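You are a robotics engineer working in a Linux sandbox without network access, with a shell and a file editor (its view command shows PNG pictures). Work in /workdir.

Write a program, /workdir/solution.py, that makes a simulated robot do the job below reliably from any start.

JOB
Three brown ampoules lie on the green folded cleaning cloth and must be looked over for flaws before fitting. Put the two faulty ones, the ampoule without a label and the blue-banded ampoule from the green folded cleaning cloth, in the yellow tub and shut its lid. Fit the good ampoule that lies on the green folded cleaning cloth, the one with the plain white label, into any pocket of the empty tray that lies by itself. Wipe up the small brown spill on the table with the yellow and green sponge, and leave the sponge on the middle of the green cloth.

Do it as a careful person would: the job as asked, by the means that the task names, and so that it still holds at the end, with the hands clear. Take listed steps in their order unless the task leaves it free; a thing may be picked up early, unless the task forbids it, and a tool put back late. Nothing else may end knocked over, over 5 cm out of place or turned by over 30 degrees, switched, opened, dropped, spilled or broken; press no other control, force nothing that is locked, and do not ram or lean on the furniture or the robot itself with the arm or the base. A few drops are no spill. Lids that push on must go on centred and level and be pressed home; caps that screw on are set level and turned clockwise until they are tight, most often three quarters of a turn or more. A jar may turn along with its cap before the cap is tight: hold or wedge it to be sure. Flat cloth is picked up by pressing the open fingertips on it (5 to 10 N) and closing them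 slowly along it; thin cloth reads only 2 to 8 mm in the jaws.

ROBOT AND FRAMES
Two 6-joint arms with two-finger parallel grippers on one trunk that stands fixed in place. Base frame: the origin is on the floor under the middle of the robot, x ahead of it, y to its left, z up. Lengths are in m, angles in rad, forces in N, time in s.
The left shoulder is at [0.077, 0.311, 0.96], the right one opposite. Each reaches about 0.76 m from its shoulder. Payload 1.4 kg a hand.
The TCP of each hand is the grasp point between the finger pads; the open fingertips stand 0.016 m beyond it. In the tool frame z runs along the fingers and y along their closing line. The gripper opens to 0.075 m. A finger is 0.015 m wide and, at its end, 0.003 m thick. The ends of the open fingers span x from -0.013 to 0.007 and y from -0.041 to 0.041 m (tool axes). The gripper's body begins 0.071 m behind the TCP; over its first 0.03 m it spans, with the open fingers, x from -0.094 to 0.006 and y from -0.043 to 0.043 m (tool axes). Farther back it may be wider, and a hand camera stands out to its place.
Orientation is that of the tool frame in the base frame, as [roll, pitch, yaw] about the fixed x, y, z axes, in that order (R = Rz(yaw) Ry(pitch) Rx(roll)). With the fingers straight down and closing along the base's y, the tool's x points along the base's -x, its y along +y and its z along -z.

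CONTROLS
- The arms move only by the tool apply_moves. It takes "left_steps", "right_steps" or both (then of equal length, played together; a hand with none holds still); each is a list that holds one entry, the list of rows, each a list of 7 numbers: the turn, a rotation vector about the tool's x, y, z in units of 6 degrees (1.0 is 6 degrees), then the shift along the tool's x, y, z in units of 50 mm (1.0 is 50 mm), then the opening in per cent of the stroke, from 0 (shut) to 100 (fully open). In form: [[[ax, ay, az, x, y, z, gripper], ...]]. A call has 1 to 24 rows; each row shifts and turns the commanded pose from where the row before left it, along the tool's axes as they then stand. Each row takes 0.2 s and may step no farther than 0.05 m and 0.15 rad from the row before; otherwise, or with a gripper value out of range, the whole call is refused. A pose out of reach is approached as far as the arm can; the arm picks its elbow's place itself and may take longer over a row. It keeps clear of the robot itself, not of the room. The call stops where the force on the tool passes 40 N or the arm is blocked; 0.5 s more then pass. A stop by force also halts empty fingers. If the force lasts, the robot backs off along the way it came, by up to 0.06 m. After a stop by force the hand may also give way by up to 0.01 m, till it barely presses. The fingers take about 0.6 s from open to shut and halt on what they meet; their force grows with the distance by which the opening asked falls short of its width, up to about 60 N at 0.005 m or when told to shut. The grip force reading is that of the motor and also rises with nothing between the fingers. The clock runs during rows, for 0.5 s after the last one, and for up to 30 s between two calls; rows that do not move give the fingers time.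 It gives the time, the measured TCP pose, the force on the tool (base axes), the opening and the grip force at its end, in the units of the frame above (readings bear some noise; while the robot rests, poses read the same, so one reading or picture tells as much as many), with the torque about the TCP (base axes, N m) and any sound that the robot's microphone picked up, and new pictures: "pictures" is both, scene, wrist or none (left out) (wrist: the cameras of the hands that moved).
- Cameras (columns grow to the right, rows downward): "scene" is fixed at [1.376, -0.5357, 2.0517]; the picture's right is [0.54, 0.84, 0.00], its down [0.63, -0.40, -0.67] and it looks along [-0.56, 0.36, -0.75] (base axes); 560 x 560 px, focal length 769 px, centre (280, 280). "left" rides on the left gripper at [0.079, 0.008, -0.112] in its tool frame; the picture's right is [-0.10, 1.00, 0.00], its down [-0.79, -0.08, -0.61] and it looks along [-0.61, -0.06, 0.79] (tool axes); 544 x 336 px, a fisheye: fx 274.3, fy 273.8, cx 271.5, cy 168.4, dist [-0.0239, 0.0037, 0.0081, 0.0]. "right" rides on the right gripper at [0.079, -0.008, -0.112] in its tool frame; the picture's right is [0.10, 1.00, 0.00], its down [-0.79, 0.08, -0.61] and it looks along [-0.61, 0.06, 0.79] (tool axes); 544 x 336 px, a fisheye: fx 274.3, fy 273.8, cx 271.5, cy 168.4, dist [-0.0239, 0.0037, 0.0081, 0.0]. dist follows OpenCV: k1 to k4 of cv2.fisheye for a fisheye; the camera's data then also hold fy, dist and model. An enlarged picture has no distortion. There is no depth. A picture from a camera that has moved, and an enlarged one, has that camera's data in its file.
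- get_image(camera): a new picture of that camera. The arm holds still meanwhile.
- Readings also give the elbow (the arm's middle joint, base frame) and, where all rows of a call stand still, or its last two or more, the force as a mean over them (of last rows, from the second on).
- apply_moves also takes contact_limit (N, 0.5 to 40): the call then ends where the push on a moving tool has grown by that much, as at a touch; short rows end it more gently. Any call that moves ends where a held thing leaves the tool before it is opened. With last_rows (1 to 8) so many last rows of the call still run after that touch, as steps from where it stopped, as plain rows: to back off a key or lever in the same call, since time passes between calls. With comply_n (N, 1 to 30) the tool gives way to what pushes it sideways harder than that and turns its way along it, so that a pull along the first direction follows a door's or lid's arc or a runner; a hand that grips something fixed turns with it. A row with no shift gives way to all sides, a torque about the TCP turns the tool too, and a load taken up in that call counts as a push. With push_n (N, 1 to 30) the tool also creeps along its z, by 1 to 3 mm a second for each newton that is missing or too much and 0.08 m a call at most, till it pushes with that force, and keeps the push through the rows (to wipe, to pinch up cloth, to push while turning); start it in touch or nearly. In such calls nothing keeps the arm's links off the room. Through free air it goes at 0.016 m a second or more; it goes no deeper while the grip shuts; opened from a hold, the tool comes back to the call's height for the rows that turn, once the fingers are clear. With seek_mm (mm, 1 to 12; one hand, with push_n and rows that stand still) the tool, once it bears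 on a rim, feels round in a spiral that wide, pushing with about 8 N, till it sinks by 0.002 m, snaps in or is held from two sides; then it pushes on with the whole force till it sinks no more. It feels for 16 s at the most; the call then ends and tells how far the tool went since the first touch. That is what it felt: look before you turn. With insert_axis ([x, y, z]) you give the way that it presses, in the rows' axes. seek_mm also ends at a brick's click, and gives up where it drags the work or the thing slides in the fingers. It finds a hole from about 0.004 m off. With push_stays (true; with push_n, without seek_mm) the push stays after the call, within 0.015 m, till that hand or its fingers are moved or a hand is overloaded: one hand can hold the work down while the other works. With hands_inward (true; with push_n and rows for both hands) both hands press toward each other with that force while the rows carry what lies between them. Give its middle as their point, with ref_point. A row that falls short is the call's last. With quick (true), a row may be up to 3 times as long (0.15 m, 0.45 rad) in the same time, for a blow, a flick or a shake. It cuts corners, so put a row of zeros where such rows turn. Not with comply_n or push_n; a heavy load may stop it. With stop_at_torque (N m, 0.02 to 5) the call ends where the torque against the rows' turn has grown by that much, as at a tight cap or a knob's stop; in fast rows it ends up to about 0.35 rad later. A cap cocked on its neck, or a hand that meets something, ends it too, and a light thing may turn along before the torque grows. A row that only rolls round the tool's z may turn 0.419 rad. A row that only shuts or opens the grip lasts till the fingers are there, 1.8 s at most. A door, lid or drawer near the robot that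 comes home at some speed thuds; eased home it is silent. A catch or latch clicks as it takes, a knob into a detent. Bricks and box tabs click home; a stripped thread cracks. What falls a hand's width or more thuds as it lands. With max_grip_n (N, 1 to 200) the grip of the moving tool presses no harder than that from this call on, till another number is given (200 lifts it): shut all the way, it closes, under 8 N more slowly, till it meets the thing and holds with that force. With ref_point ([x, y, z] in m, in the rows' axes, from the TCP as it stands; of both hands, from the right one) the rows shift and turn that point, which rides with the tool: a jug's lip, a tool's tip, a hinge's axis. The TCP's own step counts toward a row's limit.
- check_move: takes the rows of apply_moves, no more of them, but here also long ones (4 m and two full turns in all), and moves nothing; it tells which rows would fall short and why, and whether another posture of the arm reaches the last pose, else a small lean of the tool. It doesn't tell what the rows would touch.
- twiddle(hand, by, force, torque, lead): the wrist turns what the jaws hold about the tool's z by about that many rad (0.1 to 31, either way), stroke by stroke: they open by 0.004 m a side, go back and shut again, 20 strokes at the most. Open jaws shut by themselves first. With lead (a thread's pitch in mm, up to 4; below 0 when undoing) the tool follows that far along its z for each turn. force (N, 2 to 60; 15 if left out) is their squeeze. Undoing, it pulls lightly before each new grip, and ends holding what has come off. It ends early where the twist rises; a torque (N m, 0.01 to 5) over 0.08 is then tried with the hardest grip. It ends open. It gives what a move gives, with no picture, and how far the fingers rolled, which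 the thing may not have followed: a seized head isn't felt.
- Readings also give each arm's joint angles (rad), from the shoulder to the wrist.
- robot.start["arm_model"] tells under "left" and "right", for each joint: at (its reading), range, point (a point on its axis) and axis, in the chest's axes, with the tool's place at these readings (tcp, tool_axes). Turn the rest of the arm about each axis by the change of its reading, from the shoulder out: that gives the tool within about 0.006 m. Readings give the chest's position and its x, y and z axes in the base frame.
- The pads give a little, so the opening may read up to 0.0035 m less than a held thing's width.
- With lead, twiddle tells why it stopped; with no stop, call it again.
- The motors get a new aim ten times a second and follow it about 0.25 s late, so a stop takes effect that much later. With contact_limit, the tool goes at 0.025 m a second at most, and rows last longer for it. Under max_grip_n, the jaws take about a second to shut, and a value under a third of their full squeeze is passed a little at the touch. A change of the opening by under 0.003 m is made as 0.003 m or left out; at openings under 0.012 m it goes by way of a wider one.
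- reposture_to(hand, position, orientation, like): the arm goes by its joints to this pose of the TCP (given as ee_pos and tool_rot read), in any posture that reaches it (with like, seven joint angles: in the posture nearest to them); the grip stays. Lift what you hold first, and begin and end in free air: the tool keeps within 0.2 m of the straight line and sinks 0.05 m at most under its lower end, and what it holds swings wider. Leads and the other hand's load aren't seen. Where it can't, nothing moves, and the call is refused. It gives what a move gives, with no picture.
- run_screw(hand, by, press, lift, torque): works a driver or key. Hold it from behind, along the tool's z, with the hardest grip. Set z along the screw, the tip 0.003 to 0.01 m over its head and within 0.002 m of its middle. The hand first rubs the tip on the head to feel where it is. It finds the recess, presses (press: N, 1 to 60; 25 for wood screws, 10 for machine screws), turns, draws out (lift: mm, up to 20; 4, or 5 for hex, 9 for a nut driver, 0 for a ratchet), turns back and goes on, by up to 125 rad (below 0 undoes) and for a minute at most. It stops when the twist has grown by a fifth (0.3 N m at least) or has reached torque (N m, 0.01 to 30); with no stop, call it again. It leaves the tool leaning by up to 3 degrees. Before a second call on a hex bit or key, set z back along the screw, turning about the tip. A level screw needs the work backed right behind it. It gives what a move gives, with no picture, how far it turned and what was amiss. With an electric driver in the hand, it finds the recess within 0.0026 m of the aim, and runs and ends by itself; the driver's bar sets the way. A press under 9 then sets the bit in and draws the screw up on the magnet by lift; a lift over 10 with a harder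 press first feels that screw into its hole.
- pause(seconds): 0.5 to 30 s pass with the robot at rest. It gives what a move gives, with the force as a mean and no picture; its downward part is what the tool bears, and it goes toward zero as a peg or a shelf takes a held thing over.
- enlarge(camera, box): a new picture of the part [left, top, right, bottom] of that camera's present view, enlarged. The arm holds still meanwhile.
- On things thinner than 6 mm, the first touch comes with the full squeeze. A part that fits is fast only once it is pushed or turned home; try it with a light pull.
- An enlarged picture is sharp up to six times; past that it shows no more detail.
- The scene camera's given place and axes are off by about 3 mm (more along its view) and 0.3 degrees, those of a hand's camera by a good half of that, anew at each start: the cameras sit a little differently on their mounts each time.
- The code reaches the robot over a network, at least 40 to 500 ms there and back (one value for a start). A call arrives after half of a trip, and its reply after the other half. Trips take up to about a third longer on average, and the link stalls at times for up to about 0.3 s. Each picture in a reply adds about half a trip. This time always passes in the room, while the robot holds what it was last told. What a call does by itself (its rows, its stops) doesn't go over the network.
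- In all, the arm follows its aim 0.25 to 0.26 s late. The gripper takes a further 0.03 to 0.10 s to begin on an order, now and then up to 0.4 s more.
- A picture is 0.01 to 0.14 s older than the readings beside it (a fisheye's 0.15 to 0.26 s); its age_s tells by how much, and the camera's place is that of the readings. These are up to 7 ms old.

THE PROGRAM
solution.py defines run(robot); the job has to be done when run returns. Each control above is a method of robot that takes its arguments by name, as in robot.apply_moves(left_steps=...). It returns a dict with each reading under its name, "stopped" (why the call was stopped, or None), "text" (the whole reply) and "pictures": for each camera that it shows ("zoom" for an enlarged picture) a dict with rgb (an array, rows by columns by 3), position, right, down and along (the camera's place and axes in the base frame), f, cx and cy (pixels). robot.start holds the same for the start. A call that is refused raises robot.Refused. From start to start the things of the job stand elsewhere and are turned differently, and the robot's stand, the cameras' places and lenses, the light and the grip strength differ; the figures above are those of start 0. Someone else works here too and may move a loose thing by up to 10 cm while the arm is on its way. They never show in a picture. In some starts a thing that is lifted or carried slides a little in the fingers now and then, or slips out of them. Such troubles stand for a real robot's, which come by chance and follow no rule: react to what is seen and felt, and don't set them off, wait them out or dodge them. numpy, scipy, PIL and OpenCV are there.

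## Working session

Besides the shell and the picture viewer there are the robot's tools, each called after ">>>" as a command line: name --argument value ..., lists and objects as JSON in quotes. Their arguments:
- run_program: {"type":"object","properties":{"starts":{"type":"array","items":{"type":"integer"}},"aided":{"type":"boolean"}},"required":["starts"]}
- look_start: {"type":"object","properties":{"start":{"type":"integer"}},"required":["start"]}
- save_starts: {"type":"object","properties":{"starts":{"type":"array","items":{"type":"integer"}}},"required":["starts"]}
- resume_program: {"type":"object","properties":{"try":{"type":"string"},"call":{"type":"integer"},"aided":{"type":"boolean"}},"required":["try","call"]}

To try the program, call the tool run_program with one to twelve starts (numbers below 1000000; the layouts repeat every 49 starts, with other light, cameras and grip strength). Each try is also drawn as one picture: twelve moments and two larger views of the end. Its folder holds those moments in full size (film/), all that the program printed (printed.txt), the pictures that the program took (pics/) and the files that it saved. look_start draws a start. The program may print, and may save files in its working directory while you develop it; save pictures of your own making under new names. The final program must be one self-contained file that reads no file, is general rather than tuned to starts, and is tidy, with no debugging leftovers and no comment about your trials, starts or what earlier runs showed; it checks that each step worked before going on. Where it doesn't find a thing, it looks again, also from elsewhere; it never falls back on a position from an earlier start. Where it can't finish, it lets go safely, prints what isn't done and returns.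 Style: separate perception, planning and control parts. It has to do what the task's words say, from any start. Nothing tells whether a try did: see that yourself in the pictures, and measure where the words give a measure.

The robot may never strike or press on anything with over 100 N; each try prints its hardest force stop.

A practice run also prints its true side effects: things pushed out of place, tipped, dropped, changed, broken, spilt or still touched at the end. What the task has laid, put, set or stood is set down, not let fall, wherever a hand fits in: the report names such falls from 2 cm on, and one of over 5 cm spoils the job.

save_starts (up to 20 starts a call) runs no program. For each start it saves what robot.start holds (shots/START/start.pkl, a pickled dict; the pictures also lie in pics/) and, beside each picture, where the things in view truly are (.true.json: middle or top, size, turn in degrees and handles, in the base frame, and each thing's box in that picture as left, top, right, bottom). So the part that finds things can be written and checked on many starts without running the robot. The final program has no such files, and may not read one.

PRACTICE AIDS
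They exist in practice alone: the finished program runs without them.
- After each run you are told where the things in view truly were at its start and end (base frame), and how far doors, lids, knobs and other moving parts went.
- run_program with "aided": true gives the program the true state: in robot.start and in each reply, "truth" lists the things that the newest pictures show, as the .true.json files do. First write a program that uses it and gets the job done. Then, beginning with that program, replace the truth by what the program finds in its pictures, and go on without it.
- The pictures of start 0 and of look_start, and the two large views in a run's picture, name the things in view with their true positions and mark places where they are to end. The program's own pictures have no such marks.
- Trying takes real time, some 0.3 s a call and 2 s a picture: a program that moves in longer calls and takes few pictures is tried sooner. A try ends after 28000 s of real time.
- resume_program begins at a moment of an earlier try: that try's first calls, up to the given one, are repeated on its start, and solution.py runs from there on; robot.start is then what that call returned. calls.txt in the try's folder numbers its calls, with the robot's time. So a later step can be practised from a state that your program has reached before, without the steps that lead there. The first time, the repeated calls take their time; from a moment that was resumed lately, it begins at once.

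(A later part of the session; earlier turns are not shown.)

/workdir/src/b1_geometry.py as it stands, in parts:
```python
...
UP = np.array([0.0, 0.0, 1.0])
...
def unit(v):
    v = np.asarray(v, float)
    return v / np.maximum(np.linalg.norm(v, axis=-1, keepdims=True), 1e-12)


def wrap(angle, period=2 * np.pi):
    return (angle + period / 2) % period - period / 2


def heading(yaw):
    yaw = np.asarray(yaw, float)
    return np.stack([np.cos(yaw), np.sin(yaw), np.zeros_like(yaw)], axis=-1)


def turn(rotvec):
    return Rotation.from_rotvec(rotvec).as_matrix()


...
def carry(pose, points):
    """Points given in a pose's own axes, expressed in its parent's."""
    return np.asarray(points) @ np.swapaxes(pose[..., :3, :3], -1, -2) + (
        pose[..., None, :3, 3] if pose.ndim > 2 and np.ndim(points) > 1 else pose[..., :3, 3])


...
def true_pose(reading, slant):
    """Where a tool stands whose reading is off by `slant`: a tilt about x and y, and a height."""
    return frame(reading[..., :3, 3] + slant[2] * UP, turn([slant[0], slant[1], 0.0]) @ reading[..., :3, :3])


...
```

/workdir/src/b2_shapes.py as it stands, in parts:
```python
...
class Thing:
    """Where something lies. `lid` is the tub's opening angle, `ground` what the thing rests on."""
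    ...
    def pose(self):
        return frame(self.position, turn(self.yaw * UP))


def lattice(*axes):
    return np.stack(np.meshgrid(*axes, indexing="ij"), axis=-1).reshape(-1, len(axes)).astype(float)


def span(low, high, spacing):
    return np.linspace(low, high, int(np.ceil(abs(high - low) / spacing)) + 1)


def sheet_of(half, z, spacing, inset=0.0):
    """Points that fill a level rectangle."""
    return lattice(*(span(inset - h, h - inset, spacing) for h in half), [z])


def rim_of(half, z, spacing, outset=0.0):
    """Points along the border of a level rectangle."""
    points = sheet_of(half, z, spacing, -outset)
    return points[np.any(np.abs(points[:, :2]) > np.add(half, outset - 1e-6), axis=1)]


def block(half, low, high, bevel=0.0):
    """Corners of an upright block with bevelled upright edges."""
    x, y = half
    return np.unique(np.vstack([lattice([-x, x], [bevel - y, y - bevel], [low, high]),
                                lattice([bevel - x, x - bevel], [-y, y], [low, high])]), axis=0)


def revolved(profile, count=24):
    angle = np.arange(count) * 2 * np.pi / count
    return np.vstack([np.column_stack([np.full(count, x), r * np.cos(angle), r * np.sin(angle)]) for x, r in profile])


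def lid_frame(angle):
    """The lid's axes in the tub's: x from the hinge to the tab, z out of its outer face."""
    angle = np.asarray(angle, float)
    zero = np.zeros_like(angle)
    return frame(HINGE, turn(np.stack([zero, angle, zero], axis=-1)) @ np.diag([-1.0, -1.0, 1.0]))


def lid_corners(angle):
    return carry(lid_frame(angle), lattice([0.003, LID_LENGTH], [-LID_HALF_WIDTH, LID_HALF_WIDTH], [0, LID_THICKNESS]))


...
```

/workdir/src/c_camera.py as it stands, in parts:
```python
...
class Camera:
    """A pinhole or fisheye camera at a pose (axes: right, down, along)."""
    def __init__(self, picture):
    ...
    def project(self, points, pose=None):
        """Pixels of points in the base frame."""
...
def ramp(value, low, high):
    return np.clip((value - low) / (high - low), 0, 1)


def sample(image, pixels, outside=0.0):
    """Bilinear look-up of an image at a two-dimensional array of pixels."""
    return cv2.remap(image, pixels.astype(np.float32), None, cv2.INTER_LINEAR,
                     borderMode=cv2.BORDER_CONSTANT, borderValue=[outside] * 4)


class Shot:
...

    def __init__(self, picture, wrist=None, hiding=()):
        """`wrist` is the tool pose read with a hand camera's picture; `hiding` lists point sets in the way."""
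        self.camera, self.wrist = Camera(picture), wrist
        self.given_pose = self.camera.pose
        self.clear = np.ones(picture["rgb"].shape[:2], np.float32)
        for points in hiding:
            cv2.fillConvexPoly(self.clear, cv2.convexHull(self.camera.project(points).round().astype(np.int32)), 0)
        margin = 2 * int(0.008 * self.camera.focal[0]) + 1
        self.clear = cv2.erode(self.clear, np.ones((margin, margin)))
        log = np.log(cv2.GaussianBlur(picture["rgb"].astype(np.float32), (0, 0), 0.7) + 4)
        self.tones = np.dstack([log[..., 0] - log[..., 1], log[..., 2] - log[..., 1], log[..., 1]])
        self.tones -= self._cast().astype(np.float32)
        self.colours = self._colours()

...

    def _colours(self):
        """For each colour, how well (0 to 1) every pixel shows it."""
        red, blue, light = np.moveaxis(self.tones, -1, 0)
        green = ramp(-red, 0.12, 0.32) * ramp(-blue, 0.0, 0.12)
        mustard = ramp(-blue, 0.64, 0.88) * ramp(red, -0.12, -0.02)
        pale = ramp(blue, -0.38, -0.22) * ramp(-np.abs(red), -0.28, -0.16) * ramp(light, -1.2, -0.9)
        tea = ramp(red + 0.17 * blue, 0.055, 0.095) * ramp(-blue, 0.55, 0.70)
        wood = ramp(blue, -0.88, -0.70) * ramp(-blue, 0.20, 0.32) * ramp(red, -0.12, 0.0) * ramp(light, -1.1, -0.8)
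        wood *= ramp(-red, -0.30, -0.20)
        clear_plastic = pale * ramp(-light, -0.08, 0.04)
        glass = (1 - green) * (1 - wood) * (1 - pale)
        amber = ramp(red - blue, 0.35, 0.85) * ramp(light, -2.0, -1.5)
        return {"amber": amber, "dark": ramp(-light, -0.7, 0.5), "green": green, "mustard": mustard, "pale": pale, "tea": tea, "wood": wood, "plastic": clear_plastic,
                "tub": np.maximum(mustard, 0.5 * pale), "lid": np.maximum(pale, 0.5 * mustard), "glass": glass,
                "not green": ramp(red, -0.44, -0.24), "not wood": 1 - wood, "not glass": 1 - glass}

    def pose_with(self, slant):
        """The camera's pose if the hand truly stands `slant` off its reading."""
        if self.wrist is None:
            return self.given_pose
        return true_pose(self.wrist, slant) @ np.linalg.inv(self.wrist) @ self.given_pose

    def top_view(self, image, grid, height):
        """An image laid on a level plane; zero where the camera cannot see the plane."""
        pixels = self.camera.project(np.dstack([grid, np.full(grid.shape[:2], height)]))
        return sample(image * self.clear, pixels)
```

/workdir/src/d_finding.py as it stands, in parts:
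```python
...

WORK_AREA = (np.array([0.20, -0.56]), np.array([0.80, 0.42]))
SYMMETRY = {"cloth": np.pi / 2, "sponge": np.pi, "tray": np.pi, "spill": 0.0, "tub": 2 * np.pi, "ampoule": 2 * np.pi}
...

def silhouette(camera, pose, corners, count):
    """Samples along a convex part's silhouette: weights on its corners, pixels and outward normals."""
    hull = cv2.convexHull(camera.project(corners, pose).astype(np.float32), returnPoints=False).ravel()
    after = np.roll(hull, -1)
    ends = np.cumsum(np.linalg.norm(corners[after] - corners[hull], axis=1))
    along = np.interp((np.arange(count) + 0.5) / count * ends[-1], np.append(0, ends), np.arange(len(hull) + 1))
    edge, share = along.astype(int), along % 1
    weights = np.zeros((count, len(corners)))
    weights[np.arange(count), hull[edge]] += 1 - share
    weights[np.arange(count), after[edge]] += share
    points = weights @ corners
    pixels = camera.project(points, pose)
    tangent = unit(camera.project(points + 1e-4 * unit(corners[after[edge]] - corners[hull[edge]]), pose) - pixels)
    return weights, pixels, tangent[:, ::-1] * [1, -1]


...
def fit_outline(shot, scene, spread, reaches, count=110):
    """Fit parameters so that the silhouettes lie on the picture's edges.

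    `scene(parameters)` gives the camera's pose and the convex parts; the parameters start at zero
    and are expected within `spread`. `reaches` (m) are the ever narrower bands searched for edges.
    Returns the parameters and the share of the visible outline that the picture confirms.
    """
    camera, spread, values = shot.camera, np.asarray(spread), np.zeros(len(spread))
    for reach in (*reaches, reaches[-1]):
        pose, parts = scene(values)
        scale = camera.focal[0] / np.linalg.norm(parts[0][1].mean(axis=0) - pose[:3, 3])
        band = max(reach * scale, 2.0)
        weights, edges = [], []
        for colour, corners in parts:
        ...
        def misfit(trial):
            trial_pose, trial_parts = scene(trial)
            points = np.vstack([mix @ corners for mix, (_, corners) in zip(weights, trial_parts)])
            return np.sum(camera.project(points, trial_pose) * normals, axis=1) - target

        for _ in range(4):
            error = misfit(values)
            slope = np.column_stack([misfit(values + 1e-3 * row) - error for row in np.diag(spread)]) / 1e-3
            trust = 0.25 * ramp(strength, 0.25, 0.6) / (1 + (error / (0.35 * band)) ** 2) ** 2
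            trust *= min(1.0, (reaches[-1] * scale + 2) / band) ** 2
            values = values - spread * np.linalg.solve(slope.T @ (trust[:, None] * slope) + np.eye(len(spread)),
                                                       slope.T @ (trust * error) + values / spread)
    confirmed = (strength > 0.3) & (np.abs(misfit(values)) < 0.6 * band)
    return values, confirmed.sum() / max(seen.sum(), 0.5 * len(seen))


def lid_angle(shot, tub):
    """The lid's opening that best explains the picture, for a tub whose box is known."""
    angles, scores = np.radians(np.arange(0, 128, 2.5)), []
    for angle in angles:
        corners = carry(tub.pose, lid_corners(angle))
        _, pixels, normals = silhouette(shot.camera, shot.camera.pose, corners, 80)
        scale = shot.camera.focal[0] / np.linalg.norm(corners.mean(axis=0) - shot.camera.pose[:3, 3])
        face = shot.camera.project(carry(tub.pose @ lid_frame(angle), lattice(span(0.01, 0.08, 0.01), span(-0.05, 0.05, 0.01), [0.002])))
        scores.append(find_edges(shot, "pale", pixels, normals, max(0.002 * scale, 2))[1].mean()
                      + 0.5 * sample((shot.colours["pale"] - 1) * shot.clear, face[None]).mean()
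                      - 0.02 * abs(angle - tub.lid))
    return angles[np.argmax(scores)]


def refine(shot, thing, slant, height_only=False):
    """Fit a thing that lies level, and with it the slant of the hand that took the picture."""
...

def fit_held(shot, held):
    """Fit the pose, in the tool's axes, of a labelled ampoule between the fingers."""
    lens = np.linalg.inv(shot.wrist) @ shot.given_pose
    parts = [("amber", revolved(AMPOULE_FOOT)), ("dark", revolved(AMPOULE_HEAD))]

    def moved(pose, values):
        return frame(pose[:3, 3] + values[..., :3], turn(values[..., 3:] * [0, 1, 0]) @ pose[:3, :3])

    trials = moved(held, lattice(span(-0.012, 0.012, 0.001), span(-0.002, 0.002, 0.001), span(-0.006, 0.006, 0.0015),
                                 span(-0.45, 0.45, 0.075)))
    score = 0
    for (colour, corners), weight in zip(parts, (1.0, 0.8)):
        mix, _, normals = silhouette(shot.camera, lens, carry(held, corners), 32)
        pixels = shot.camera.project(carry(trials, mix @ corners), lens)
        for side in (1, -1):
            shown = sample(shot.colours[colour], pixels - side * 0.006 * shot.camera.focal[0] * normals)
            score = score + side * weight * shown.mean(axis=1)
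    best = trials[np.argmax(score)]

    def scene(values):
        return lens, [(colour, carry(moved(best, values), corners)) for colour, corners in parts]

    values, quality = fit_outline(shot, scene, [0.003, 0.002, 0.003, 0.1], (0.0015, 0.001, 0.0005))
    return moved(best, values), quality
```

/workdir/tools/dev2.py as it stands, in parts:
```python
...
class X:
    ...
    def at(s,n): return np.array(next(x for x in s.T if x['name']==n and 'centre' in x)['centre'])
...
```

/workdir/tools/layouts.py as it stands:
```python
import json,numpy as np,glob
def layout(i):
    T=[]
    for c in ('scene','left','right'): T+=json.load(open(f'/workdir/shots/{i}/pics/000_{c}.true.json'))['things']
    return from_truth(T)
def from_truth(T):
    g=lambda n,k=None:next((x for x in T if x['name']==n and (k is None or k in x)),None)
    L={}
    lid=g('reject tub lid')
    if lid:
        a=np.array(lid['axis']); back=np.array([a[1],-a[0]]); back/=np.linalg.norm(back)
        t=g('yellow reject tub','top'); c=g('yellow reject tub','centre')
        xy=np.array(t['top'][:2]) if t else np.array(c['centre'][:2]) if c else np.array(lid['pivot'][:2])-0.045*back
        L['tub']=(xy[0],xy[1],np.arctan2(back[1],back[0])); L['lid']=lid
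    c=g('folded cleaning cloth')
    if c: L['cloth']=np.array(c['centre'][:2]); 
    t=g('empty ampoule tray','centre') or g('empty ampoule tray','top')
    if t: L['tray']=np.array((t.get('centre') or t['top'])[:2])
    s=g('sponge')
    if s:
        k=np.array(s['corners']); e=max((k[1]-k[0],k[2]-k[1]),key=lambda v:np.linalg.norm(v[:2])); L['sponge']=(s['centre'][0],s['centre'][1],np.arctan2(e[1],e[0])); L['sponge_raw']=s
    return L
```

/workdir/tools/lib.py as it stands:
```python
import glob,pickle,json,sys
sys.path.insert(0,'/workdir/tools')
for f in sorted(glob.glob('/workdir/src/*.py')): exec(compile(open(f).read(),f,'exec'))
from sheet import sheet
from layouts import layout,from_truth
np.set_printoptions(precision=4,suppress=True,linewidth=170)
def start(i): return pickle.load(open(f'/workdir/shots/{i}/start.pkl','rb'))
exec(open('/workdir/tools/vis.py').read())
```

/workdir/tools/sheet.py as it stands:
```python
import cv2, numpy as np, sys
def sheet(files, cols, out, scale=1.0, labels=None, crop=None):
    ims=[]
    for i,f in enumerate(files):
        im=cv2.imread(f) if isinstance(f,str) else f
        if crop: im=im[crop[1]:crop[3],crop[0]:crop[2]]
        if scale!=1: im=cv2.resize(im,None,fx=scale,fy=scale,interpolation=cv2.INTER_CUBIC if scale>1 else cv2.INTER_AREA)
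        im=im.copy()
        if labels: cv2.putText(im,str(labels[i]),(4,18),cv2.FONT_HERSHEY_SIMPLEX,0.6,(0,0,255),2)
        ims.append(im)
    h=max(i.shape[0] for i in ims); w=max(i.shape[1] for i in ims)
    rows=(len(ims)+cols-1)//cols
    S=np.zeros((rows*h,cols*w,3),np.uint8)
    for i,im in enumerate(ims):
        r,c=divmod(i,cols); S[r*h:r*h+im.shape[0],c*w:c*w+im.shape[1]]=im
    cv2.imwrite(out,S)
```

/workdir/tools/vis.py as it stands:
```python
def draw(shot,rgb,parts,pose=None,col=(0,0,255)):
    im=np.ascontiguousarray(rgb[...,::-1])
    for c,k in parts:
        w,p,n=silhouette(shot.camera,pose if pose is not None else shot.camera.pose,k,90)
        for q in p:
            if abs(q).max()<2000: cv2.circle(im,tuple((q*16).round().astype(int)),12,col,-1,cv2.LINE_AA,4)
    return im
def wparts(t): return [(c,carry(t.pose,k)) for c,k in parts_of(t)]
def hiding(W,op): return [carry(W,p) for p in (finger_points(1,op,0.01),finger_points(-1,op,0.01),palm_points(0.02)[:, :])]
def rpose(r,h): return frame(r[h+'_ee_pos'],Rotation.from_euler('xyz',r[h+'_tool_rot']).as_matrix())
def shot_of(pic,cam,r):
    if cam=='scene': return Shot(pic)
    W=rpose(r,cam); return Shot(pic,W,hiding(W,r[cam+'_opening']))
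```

View /workdir/view/a.png

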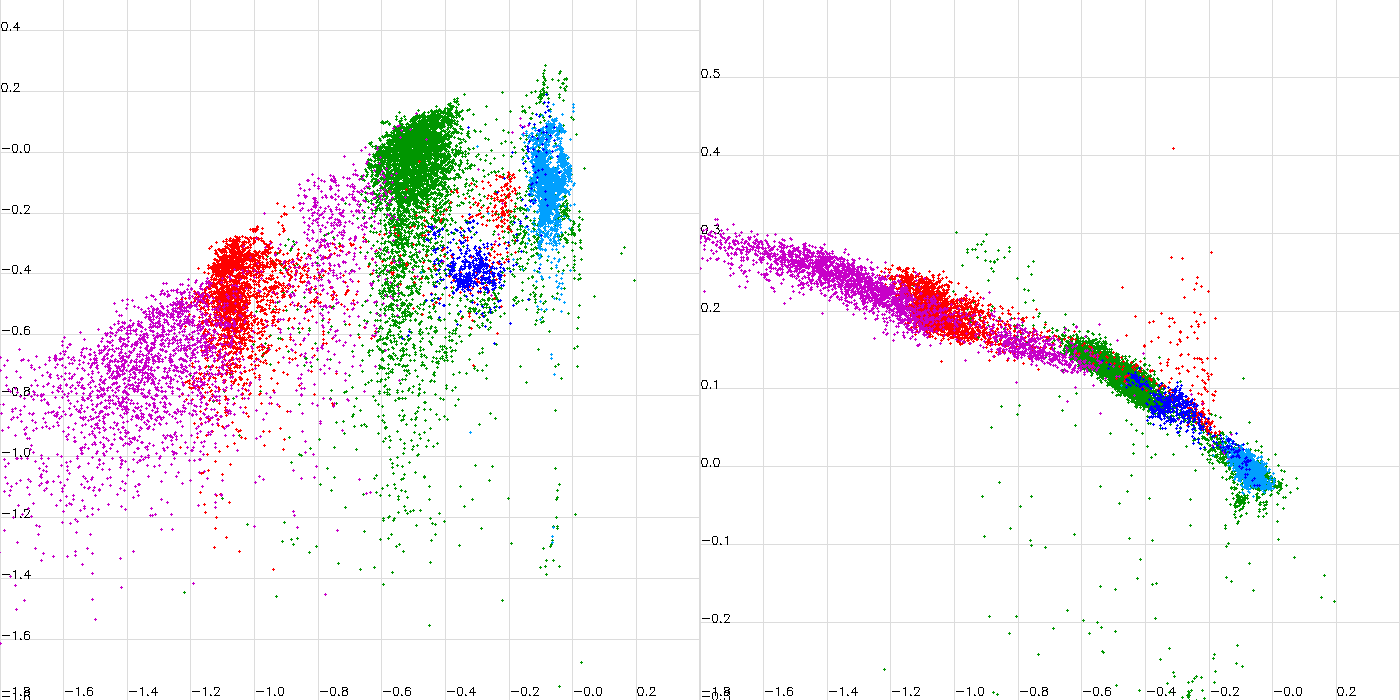

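```bash
cd /workdir && python3 - <<'E'
s=open('src/c_camera.py').read()
a=s.index('    def _colours(self):'); b=s.index('    def pose_with')
s=s[:a]+'''    def _colours(self):
        """For each colour, how well (0 to 1) every pixel shows it."""
        red, blue, light = np.moveaxis(self.tones, -1, 0)
        neutral = ramp(-np.abs(red), -0.28, -0.16) * ramp(light, -1.2, -0.9)
        pale = neutral * ramp(blue, -0.38, -0.22)
        shaded_white = neutral * ramp(blue + 0.35 * np.clip(-light, 0, 0.4), -0.40, -0.26)
        mustard = ramp(-blue, 0.63, 0.85) * ramp(red, -0.12, -0.02)
        amber = ramp(red - blue, 0.35, 0.85) * ramp(light, -2.0, -1.5)
        wood = ramp(blue, -0.88, -0.70) * ramp(-blue, 0.20, 0.32) * ramp(red, -0.12, 0.0) * ramp(-red, -0.30, -0.20)
        wood *= ramp(light, -1.1, -0.8)
        return {
            "wood": wood, "not wood": 1 - wood, "amber": amber, "not amber": 1 - amber, "pale": pale,
            "green": ramp(-red, 0.12, 0.32) * ramp(-blue, 0.0, 0.12), "not green": ramp(red, -0.44, -0.24),
            "plastic": pale * ramp(-light, -0.08, 0.04), "dark": ramp(-light, -0.7, 0.5),
            "mustard": mustard, "tub": np.maximum(mustard, 0.5 * shaded_white),
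            "white": shaded_white, "lid": np.maximum(shaded_white, 0.5 * mustard),
            "tea": ramp(red + 0.17 * blue, 0.055, 0.095) * ramp(-blue, 0.55, 0.70),
            "blue": ramp(blue - red, 0.35, 0.70) * ramp(blue, 0.05, 0.20),
        }

'''+s[b:]
a=s.index('    def pose_with'); b=s.index('    def top_view')
s=s[:a]+'''    def pose_with(self, slant):
        """The camera's pose if the hand truly stands `slant` off its reading."""
        return self.camera.pose if self.wrist is None else true_pose(self.wrist, slant) @ self.mount

    def take_slant(self, slant):
        self.slant, self.camera.pose = slant, self.pose_with(slant)

'''+s[b:]
s=s.replace('''    def __init__(self, picture, wrist=None, hiding=()):
        """`wrist` is the tool pose read with a hand camera's picture; `hiding` lists point sets in the way."""
        self.camera, self.wrist = Camera(picture), wrist
        self.given_pose = self.camera.pose
''','''    def __init__(self, picture, wrist=None, hiding=()):
        """`wrist` is the tool pose read with a hand camera's picture; `hiding` lists point sets in the way."""
        self.camera, self.wrist, self.slant = Camera(picture), wrist, np.zeros(3)
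        self.mount = None if wrist is None else np.linalg.inv(wrist) @ self.camera.pose
''')
open('src/c_camera.py','w').write(s)

s=open('src/d_finding.py').read()
a=s.index('WORK_AREA ='); b=s.index('def silhouette')
s=s[:a]+'''WORK_AREA = np.array([[0.20, -0.56], [0.80, 0.42]])
NEAR_AREA = np.array([[0.20, -0.45], [0.62, 0.42]])      # where low work within easy reach lies
SYMMETRY = {"cloth": np.pi / 2, "sponge": np.pi, "tray": np.pi, "spill": 0.0, "tub": 2 * np.pi, "ampoule": 2 * np.pi}
SURE_MATCH = {"cloth": 0.6, "sponge": 0.65, "tray": 0.6, "spill": 0.5, "tub": 0.45, "ampoule": 0.55}
AMPOULE_COLOURS = {"cloth": ("not green", "green"), "table": ("not wood", "wood"), "plastic": ("amber", "not amber")}


def patches_of(thing):
    """What a thing looks like from afar: (colour, weight, points on one level)."""
    if thing.kind == "cloth":
        return [("green", 1, sheet_of(CLOTH_HALF, CLOTH_HEIGHT, 0.005, 0.008)),
                ("not green", 0.4, rim_of(CLOTH_HALF, CLOTH_HEIGHT / 2, 0.003, 0.012))]
    if thing.kind == "sponge":
        return [("green", 1, sheet_of(SPONGE_HALF, SPONGE_HEIGHT, 0.003, 0.003)),
                ("not green", 1, rim_of(SPONGE_HALF, SPONGE_HEIGHT - 0.003, 0.003, 0.008))]
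    if thing.kind == "tray":
        return [("plastic", 1, sheet_of(TRAY_HALF, TRAY_HEIGHT, 0.003, 0.003)),
                ("wood", 1, rim_of(TRAY_HALF, TRAY_HEIGHT / 2, 0.003, 0.009))]
    if thing.kind == "spill":
        ring = heading(np.arange(48) * np.pi / 24)
        return [("tea", 1, np.vstack([ring * r for r in (0.004, 0.009, 0.014)])), ("wood", 0.6, ring * 0.034)]
    if thing.kind == "tub":
        across = span(0.005 - LID_HALF_WIDTH, LID_HALF_WIDTH - 0.005, 0.003)
        lid = [carry(lid_frame(thing.lid), lattice([out], across, [0.002])) for out in (0.02, 0.05, 0.08)]
        return ([("tub", 1, rim_of(TUB_HALF, z, 0.003, -0.005)) for z in (0.006, 0.045, 0.089)]
                + [("lid", 0.5, row) for row in lid])
    inside, around = AMPOULE_COLOURS[thing.ground]
    body = lattice(span(-0.023, 0.002, 0.001), span(-0.0035, 0.0035, 0.001), [0])
    if inside == "amber":
        body = body[np.abs(body[:, 0] + 0.011) > 0.009]          # leaves out the label
    beside = np.vstack([lattice(span(-0.024, 0.002, 0.001), [-0.0085, 0.0085], [0]),
                        lattice(span(0.008, 0.026, 0.001), [-0.0055, 0.0055], [0]),
                        lattice([-0.033, 0.030], span(-0.005, 0.005, 0.001), [0])])
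    head = lattice(span(0.008, 0.022, 0.001), [-0.001, 0, 0.001], [0])
    return [(inside, 1, body), (inside, 0.6, head), (around, 1.6, beside)]


def parts_of(thing):
    """A thing's convex parts that have a sharp outline: (colour, corners in the base frame)."""
    parts = []
    if thing.kind == "sponge":
        parts = [("green", block(SPONGE_HALF, SPONGE_HEIGHT - 0.006, SPONGE_HEIGHT, 0.005))]
    elif thing.kind == "tray":
        parts = [("pale", block(TRAY_HALF, 0.0, TRAY_HEIGHT))]
    elif thing.kind == "tub":
        parts = [("mustard", block(TUB_HALF, 0.0, TUB_HEIGHT)), ("white", lid_corners(thing.lid))]
    elif thing.kind == "ampoule":
        colour = AMPOULE_COLOURS[thing.ground][0]
        parts = [(colour, revolved(AMPOULE_FOOT if colour == "amber" else AMPOULE_BODY)), (colour, revolved(AMPOULE_HEAD))]
    return [(colour, carry(thing.pose, corners)) for colour, corners in parts]


def search(shot, thing, reach=None, count=1, avoid=()):
    """The best matches, as (score, thing), within `reach` of where `thing` lay or else anywhere.

    `avoid` lists (position, radius) of places to leave out.
    """
    cell = 0.0012 if thing.kind == "ampoule" else 0.003
    low, high = NEAR_AREA if thing.kind in ("cloth", "tray", "spill") else WORK_AREA
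    if reach is not None:
        low, high = np.clip([thing.position[:2] - reach, thing.position[:2] + reach], low, high)
    patches = patches_of(thing)
    pad = int(max(np.linalg.norm(points[:, :2], axis=1).max() for _, _, points in patches) / cell) + 2
    axes = [np.arange(a - pad * cell, b + (pad + 1) * cell, cell) for a, b in zip(low, high)]
    grid = np.stack(np.meshgrid(*axes, indexing="ij"), axis=-1)
    views = [shot.top_view(2 * shot.colours[colour] - 1, grid, thing.position[2] + points[0, 2])
             for colour, _, points in patches]
    total, period = sum(weight for _, weight, _ in patches), SYMMETRY[thing.kind]
    best, best_yaw = np.full(grid.shape[:2], -1.0), np.zeros(grid.shape[:2])
    for yaw in thing.yaw + (wrap(np.arange(0, period - 0.01, np.pi / 24), period) if period else np.zeros(1)):
        score = 0
        for view, (_, weight, points) in zip(views, patches):
            kernel = np.zeros((2 * pad + 1,) * 2, np.float32)
            np.add.at(kernel, tuple(pad + np.round(points @ turn(yaw * UP)[:2].T / cell).astype(int).T), 1)
            score = score + cv2.filter2D(view, -1, kernel * (weight / total / len(points)), borderType=0)
        best_yaw[score > best] = yaw
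        best = np.maximum(best, score)
    best[np.any((grid < low - cell) | (grid > high + cell), axis=-1)] = -1
    for position, radius in avoid:
        best[np.linalg.norm(grid - position[:2], axis=-1) < radius] = -1
    found = []
    for _ in range(count):
        index = np.unravel_index(best.argmax(), best.shape)
        position, yaw = np.append(grid[index], thing.position[2]), best_yaw[index]
        found.append((best[index], replace(thing, position=position, yaw=yaw)))
        best[np.all(np.abs((grid - grid[index]) @ turn(yaw * UP)[:2, :2]) < (0.045, 0.009), axis=-1)] = -1
    return found


'''+s[b:]
s=s.replace("""    Returns the parameters and the share of the visible outline that the picture confirms.""","""    Returns the parameters and, for each part, the share of its visible outline that the picture confirms.""")
s=s.replace("""    confirmed = (strength > 0.3) & (np.abs(misfit(values)) < 0.6 * band)
    return values, confirmed.sum() / max(seen.sum(), 0.5 * len(seen))""","""    confirmed = ((strength > 0.3) & (np.abs(misfit(values)) < 0.6 * band)).reshape(-1, count).sum(axis=1)
    return values, confirmed / np.maximum(seen.reshape(-1, count).sum(axis=1), count / 2)""")
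a=s.index('def lid_angle'); b=s.index('def fit_held')
s=s[:a]+'''def refine(shot, things):
    """Fit things that lie level, and with them the slant of the hand that took the picture.

    Returns the fitted things, how well the picture confirms each, and the slant.
    """
    fine = things[0].kind == "ampoule"

    def moved(values):
        return [replace(thing, position=thing.position + [x, y, 0], yaw=thing.yaw + yaw, lid=thing.lid + lid)
                for thing, (x, y, yaw, lid) in zip(things, values[3:].reshape(-1, 4))]

    def scene(values):
        return shot.pose_with(shot.slant + values[:3]), [part for thing in moved(values) for part in parts_of(thing)]

    spread = ([0.01, 0.01, 0.004] if fine else [0.04, 0.04, 0.005]) + [0.02, 0.02, 0.2, 0.1] * len(things)
    reaches = (0.003, 0.002, 0.001, 0.0006) if fine else (0.012, 0.008, 0.004, 0.002, 0.0012)
    values, confirmed = fit_outline(shot, scene, spread, reaches)
    ends = np.cumsum([len(parts_of(thing)) for thing in things])
    return moved(values), [share.mean() for share in np.split(confirmed, ends[:-1])], shot.slant + values[:3]


def read_label(shot, ampoule):
    """'bare', 'blue' or 'plain', from the colours along the side of the body that faces the camera."""
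    facing = unit((shot.camera.pose[:3, 3] - ampoule.position) @ ampoule.pose[:3, :3] * [0, 1, 1])
    around = turn(span(-0.9, 0.9, 0.1)[:, None] * [1, 0, 0]) @ facing * AMPOULE_RADIUS
    along = span(-0.024, -0.004, 0.0004)
    pixels = shot.camera.project(carry(ampoule.pose, along[:, None, None] * [1, 0, 0] + around))
    band = ndimage.uniform_filter1d(sample(shot.colours["blue"], pixels).mean(axis=1), 4).max()
    paper = sample(shot.colours["pale"] * (1 - shot.colours["amber"]), pixels)[along > -0.015].mean()
    return "blue" if band > 0.4 else "plain" if paper > 0.6 else "bare", band, paper


'''+s[b:]
s=s.replace("    lens = np.linalg.inv(shot.wrist) @ shot.given_pose\n","").replace("shot.camera, lens,","shot.camera, shot.mount,").replace("corners), lens)","corners), shot.mount)").replace("return lens, [","return shot.mount, [")
s=s.replace("values, quality = fit_outline(shot, scene, [0.003, 0.002, 0.003, 0.1], (0.0015, 0.001, 0.0005))\n    return moved(best, values), quality","values, confirmed = fit_outline(shot, scene, [0.003, 0.002, 0.003, 0.1], (0.0015, 0.001, 0.0005))\n    return moved(best, values), confirmed.mean()")
open('src/d_finding.py','w').write(s)
s=open('tools/vis.py').read().replace("def wparts(t): return [(c,carry(t.pose,k)) for c,k in parts_of(t)]\n","")
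open('tools/vis.py','w').write(s)
E
cat > /tmp/t1.py <<'E'
import sys; sys.path.insert(0,'/workdir/tools')
from lib import *
import time
cam=sys.argv[1]; res={}
for i in range(49):
    s=start(i); L=layout(i); sh=shot_of(s['pictures'][cam],cam,s)
    tr=dict(cloth=(*L['cloth'],0),tray=(*L['tray'],0),spill=(*(L['tray']+[0.005,-0.17]),0),sponge=L['sponge'],tub=L['tub']); cl=None
    for k in tr:
        th=Thing(k,np.array([0,0,TABLE_Z]),lid=np.radians(120))
        sc,f=search(sh,th,avoid=[(cl.position,0.11)] if k=='sponge' else ())[0]; q=1
        if k=='cloth': cl=f
        if parts_of(f): (f,),(q,),sl=refine(sh,[f])
        e=(f.position[:2]-tr[k][:2])*1000; ey=np.degrees(wrap(f.yaw-tr[k][2],SYMMETRY[k] or 1e-9))
        res.setdefault(k,[]).append((i,sc,q,np.linalg.norm(e),ey,*e))
for k,r in res.items():
    r=np.array(r); ok=(r[:,3]<(25 if cam=='scene' else 70))&(abs(r[:,4])<(10 if k!='cloth' else 99))
    print(k,'right',ok.sum(),'mean err',r[ok,5:].mean(0).round(1),'sd',r[ok,5:].std(0).round(1),'low:',[(int(a[0]),round(float(a[1]),2),round(float(a[2]),2)) for a in r[ok][np.argsort(r[ok,1])[:6]]],'minq',r[ok,2].min().round(2))
    print('    wrong:',[(int(a[0]),round(float(a[1]),2),round(float(a[2]),2),int(a[3]),int(a[4])) for a in r[~ok][np.argsort(-r[~ok,1])[:7]]])
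E
python3 /tmp/t1.py scene
```

```text
cloth right 49 mean err [9.4 0.7] sd [7.2 8.8] low: [(45, 0.64, 1.0), (18, 0.79, 1.0), (25, 0.84, 1.0), (7, 0.87, 1.0), (33, 0.87, 1.0), (17, 0.88, 1.0)] minq 1.0
    wrong: []
tray right 45 mean err [-0.  -1.2] sd [5.1 5.5] low: [(0, 0.54, 0.46), (35, 0.61, 0.32), (7, 0.65, 0.41), (39, 0.67, 0.44), (2, 0.73, 0.54), (27, 0.75, 0.69)] minq 0.32
    wrong: [(5, 0.6, 0.23, 162, -62), (37, 0.5, 0.35, 71, 57), (4, 0.46, 0.39, 335, 0), (40, 0.43, 0.36, 290, 0)]
spill right 42 mean err [-6.4 -2.3] sd [5.5 6.9] low: [(34, 0.15, 1.0), (14, 0.21, 1.0), (39, 0.21, 1.0), (13, 0.47, 1.0), (12, 0.48, 1.0), (46, 0.67, 1.0)] minq 1.0
    wrong: [(0, 0.28, 1.0, 574, 0), (18, 0.15, 1.0, 587, 0), (43, 0.13, 1.0, 666, 0), (29, 0.13, 1.0, 643, 0), (5, -0.12, 1.0, 599, 0), (7, -0.23, 1.0, 572, 0), (27, -0.25, 1.0, 251, 0)]
sponge right 45 mean err [0.4 1.5] sd [4.6 5.3] low: [(31, 0.63, 0.57), (3, 0.65, 0.68), (42, 0.7, 0.73), (22, 0.74, 0.57), (18, 0.83, 0.98), (39, 0.87, 0.65)] minq 0.49
    wrong: [(26, 0.73, 0.39, 14, -63), (30, 0.57, 0.32, 25, 57), (21, 0.5, 0.31, 197, -45), (16, 0.47, 0.39, 88, 35)]
tub right 49 mean err [0.2 0. ] sd [4.8 4.6] low: [(41, 0.61, 0.52), (11, 0.64, 0.55), (25, 0.67, 0.69), (15, 0.71, 0.7), (2, 0.71, 0.72), (28, 0.74, 0.59)] minq 0.21
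    wrong: []
```

```bash
cd /workdir && cat > /tmp/v.py <<'E'
import sys,time; sys.path.insert(0,'/workdir/tools')
from lib import *
ims=[]
for r in ['007_start12','009_start12','013_start13','013_start23','013_start39']:
  LG=pickle.load(open(f'runs/{r}/log.pkl','rb'))
  for i,l in enumerate(LG):
    if l['tag'] not in('pre','high') or i>12: continue
    sh=shot_of(l['pic'],l['cam'],l['read']); L=layout(int(r.split('start')[1]))
    t0=time.time()
    F=search(sh,Thing('ampoule',np.array([*L['cloth'],0.7452]),ground='cloth'),0.1,4)
    good=[f for s,f in F if s>0.4]
    T,Q,sl=refine(sh,good) if good else ([],[],np.zeros(3)); sh.take_slant(sl)
    print(r,i,l['tag'],[round(float(s),2) for s,f in F],(sl*1000).round(0),round(time.time()-t0,1))
    for t,q in zip(T,Q):
        lab=read_label(sh,t); print('    ',((t.position[:2]-L['cloth'])*1000).round(1),np.degrees(t.yaw).round(1),round(q,2),lab[0],np.round(lab[1:],2))
    ims.append(draw(sh,l['pic']['rgb'],[p for t in T for p in parts_of(t)])[:400])
sheet(ims[:12],4,'view/a.png',scale=0.7)
E
python3 /tmp/v.py
```

```text
007_start12 0 high [1.0, 1.0, 0.94, 0.54] [ 1.  1. -0.] 0.5
     [12.5 46.8] -2.5 0.77 bare [0.   0.25]
     [ 10.7 -60.5] -2.0 0.73 plain [0. 1.]
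     [11.3 -4.6] -0.5 0.65 blue [0.97 1.  ]
     [-13.9 -80.4] 171.9 0.34 bare [0. 0.]
007_start12 1 pre [1.0, 0.91, 0.5, 0.45] [ 1.  4. -3.] 0.5
     [ 5.2 48.5] -1.8 0.86 bare [0.   0.44]
     [ 4.3 -0.9] -3.1 0.76 blue [0.97 1.  ]
     [-39.6  79.6] -10.7 0.22 bare [0. 0.]
     [ 65.6 -53.6] 94.3 0.27 bare [0. 0.]
007_start12 12 high [1.0, 1.0, 0.95, 0.49] [ 0. -0.  0.] 0.5
     [ 10.4 -61.3] -1.8 0.66 plain [0. 1.]
     [12.4 45.2] -1.5 0.81 bare [0.  0.2]
     [11.1 -5.7] -0.3 0.65 blue [0.96 1.  ]
     [-32.4 -82.7] 2.2 0.31 bare [0.   0.05]
009_start12 0 pre [1.0, 0.95, 0.5, 0.47] [ 2.  4. -5.] 0.5
     [ 5.  48.3] -1.6 0.85 bare [0.   0.46]
     [ 4.1 -0.7] -3.1 0.73 blue [0.97 1.  ]
     [-39.4  79.1] -10.5 0.21 bare [0. 0.]
     [ 65.3 -48.3] 95.7 0.29 bare [0. 0.]
009_start12 6 pre [1.0, 0.96, 0.56, 0.54] [ 2.  2. -5.] 0.5
     [  4.  -55.7] -2.0 0.75 plain [0. 1.]
     [ 4.5 -1.9] -1.3 0.76 blue [0.89 1.  ]
     [-34.4  72. ] -179.2 0.27 bare [0. 0.]
     [-20.8 -74.5] 171.8 0.27 bare [0. 0.]
009_start12 12 pre [1.0, 0.53, 0.49, 0.41] [ 0.  2. -6.] 0.5
     [  4.9 -57.5] -0.9 0.75 plain [0. 1.]
     [65.6 31.4] -98.3 0.31 bare [0.   0.01]
     [-49.4 -79.3] 3.5 0.24 bare [0. 0.]
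     [ 64.5 -64.6] 97.4 0.34 bare [0. 0.]
013_start13 0 pre [1.0, 0.87, 0.5, 0.49] [ 2. -8.  5.] 0.5
     [ 10.7 -50.7] -0.3 0.63 plain [0. 1.]
     [12.3  5.1] -0.1 0.67 blue [1. 1.]
     [ 12.8 -74.7] 8.2 0.35 bare [0. 0.]
     [-32.2 -74.4] 3.6 0.27 bare [0. 0.]
013_start13 10 pre [1.0, 0.96, 0.54, 0.51] [ 0. -6.  5.] 0.5
     [11.7 53.4] -1.0 0.56 bare [0.   0.43]
     [10.4  3.1] 0.1 0.66 blue [0.94 1.  ]
     [44.4 75.9] -173.8 0.34 bare [0. 0.]
     [ 15.9 -68. ] -178.7 0.16 bare [0. 0.]
013_start23 0 pre [0.92, 0.76, 0.52, 0.5] [ 0. -3. -4.] 0.5
     [ -2.5 -47.5] -1.0 0.63 plain [0. 1.]
     [0.7 4.7] -2.5 0.61 blue [0.68 0.7 ]
     [ 14.6 -70.4] -183.4 0.32 bare [0. 0.]
     [-37.9 -69.6] 2.5 0.27 bare [0. 0.]
013_start23 10 pre [0.98, 0.96, 0.53, 0.5] [ 0. -6.  4.] 0.5
     [12.3 56.8] -2.8 0.56 bare [0.  0.6]
     [9.9 6.3] -0.5 0.59 blue [0.97 1.  ]
     [ 18.4 -66.1] -181.5 0.26 bare [0. 0.]
     [50.4 77.6] -174.6 0.32 bare [0. 0.]
013_start39 0 pre [0.91, 0.83, 0.53, 0.4] [-0.  3. -9.] 0.4
     [  6.8 -14.3] 0.6 0.71 blue [0.98 0.99]
     [  7.1 -67.5] -2.2 0.62 plain [0. 1.]
     [-36.2 -88.5] 2.0 0.26 bare [0. 0.]
013_start39 10 pre [0.94, 0.89, 0.68, 0.49] [-1. -1. -8.] 0.5
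     [ 5.6 39.9] 0.6 0.79 plain [0.   0.66]
     [ 5.2 -8.1] -1.8 0.7 blue [0.9 1. ]
     [ 4.6 62.6] -176.5 0.34 bare [0.   0.41]
     [ 45.2 -80.1] 172.0 0.33 plain [0. 1.]
```

View /workdir/view/a.png

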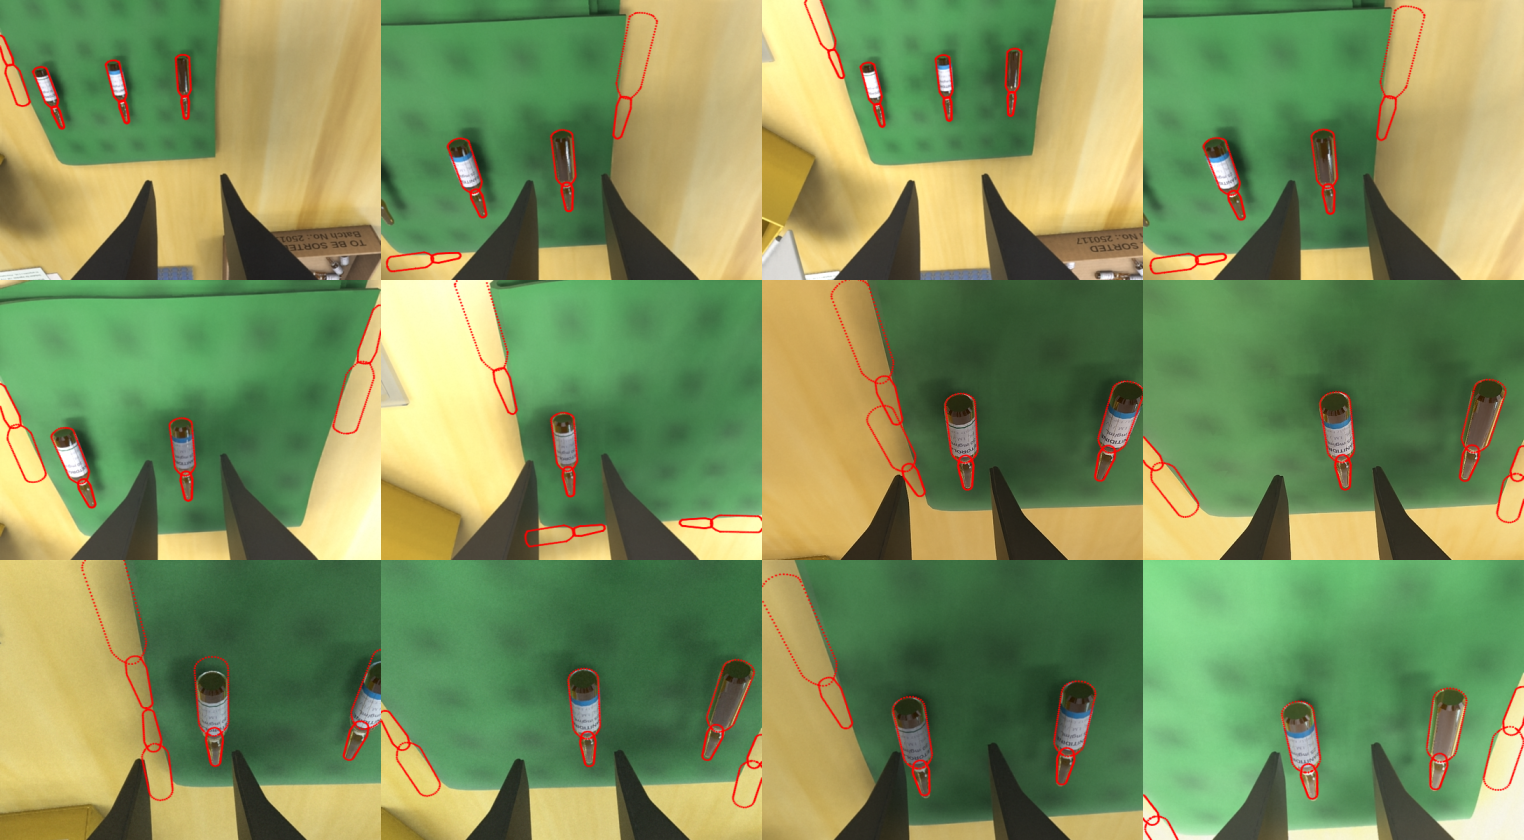

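```bash
cd /workdir && python3 - <<'E'
s=open('src/c_camera.py').read()
s=s.replace('''        return {
            "wood": wood,''','''        not_green = ramp(red, -0.44, -0.24)
        return {
            "wood": wood,''').replace('''"not green": ramp(red, -0.44, -0.24),''','''"not green": not_green,
            "on cloth": not_green * (1 - wood * ramp(light, -0.7, -0.4)), "paper": neutral * ramp(blue - red, -0.25, -0.12),''')
open('src/c_camera.py','w').write(s)
s=open('src/d_finding.py').read()
s=s.replace('"cloth": ("not green", "green"), "table"','"cloth": ("on cloth", "green"), "table"')
s=s.replace('''sample(shot.colours["pale"] * (1 - shot.colours["amber"]), pixels)''','''sample(shot.colours["paper"], pixels)''')
s=s.replace('''    return "blue" if band > 0.4 else "plain" if paper > 0.6 else "bare", band, paper''','''    return "blue" if band > 0.4 else "plain" if paper > 0.6 else "bare", band, paper, np.median((sample(shot.tones,pixels)@[-1,1,0])[along>-0.015])''')
open('src/d_finding.py','w').write(s)
E
python3 /tmp/v.py
```

```text
007_start12 0 high [0.97, 0.95, 0.89, 0.3] [ 1.  1. -1.] 0.4
     [12.2 46.8] -2.5 0.78 bare [ 0.    0.16 -0.49]
     [ 10.4 -60.2] -2.1 0.72 plain [0.   1.   0.07]
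     [11.2 -4.4] -0.4 0.64 blue [0.96 1.   0.06]
007_start12 1 pre [0.98, 0.9, 0.4, 0.33] [ 2.  4. -4.] 0.4
     [ 5.  48.6] -1.9 0.86 bare [ 0.    0.12 -0.4 ]
     [ 4.1 -0.7] -2.9 0.73 blue [0.98 1.   0.01]
     [  3.9 -56.1] -3.7 0.48 bare [0. 0. 0.]
007_start12 12 high [0.99, 0.96, 0.92, 0.3] [ 0. -0. -1.] 0.4
     [12.  45.1] -1.4 0.82 bare [ 0.    0.12 -0.54]
     [ 10.1 -61.1] -1.9 0.65 plain [ 0.    1.   -0.01]
     [10.8 -5.7] -0.2 0.64 blue [0.95 1.   0.02]
009_start12 0 pre [0.97, 0.93, 0.32, 0.31] [ 2.  4. -5.] 0.4
     [ 4.8 48.4] -1.7 0.86 bare [ 0.   0.1 -0.4]
     [ 4.  -0.6] -3.0 0.71 blue [ 0.97  1.   -0.  ]
009_start12 6 pre [0.99, 0.95, 0.34, 0.31] [ 3.  2. -5.] 0.3
     [  3.7 -55.3] -2.7 0.79 plain [ 0.    1.   -0.06]
     [ 4.3 -1.8] -1.3 0.76 blue [ 0.88  1.   -0.  ]
009_start12 12 pre [1.0, 0.32, 0.3, 0.3] [ 0.  1. -6.] 0.3
     [  4.9 -57.4] -1.5 0.82 plain [ 0.    0.79 -0.07]
013_start13 0 pre [0.98, 0.83, 0.32, 0.29] [ 2. -9.  4.] 0.3
     [  9. -51.] 0.8 0.64 plain [0.   1.   0.13]
     [11.8  4.8] 0.0 0.69 blue [0.99 1.   0.1 ]
013_start13 10 pre [0.97, 0.94, 0.37, 0.34] [ 3. -4.  9.] 0.4
     [14.7 54.3] -0.4 0.71 bare [ 0.    0.   -0.35]
     [13.8  3.1] -0.2 0.57 blue [ 0.92  1.   -0.03]
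013_start23 0 pre [0.88, 0.73, 0.37, 0.28] [ 0. -6. -4.] 0.3
     [ -2.  -47.5] -1.1 0.69 plain [0.  1.  0.1]
     [1.2 4.7] -2.5 0.66 blue [0.68 0.74 0.09]
013_start23 10 pre [0.96, 0.92, 0.33, 0.3] [ 2. -4.  5.] 0.3
     [13.  56.9] -1.3 0.6 bare [ 0.    0.12 -0.24]
     [11.   6.3] -0.5 0.59 blue [0.96 1.   0.05]
013_start39 0 pre [0.89, 0.82, 0.35, 0.29] [-2.  3. -9.] 0.3
     [  6.8 -14.3] 0.4 0.72 blue [0.98 0.99 0.07]
     [ -1. -67.] -0.8 0.33 plain [0.   0.81 0.07]
013_start39 10 pre [0.9, 0.85, 0.4, 0.36] [ 1.  2. -3.] 0.4
     [10.8 41.2] 0.3 0.57 bare [ 0.    0.02 -0.29]
     [14.2 -8.9] -2.6 0.6 blue [0.75 0.97 0.01]
     [ 71.2 -94.5] -26.3 0.08 plain [ 0.    0.71 -0.16]
```

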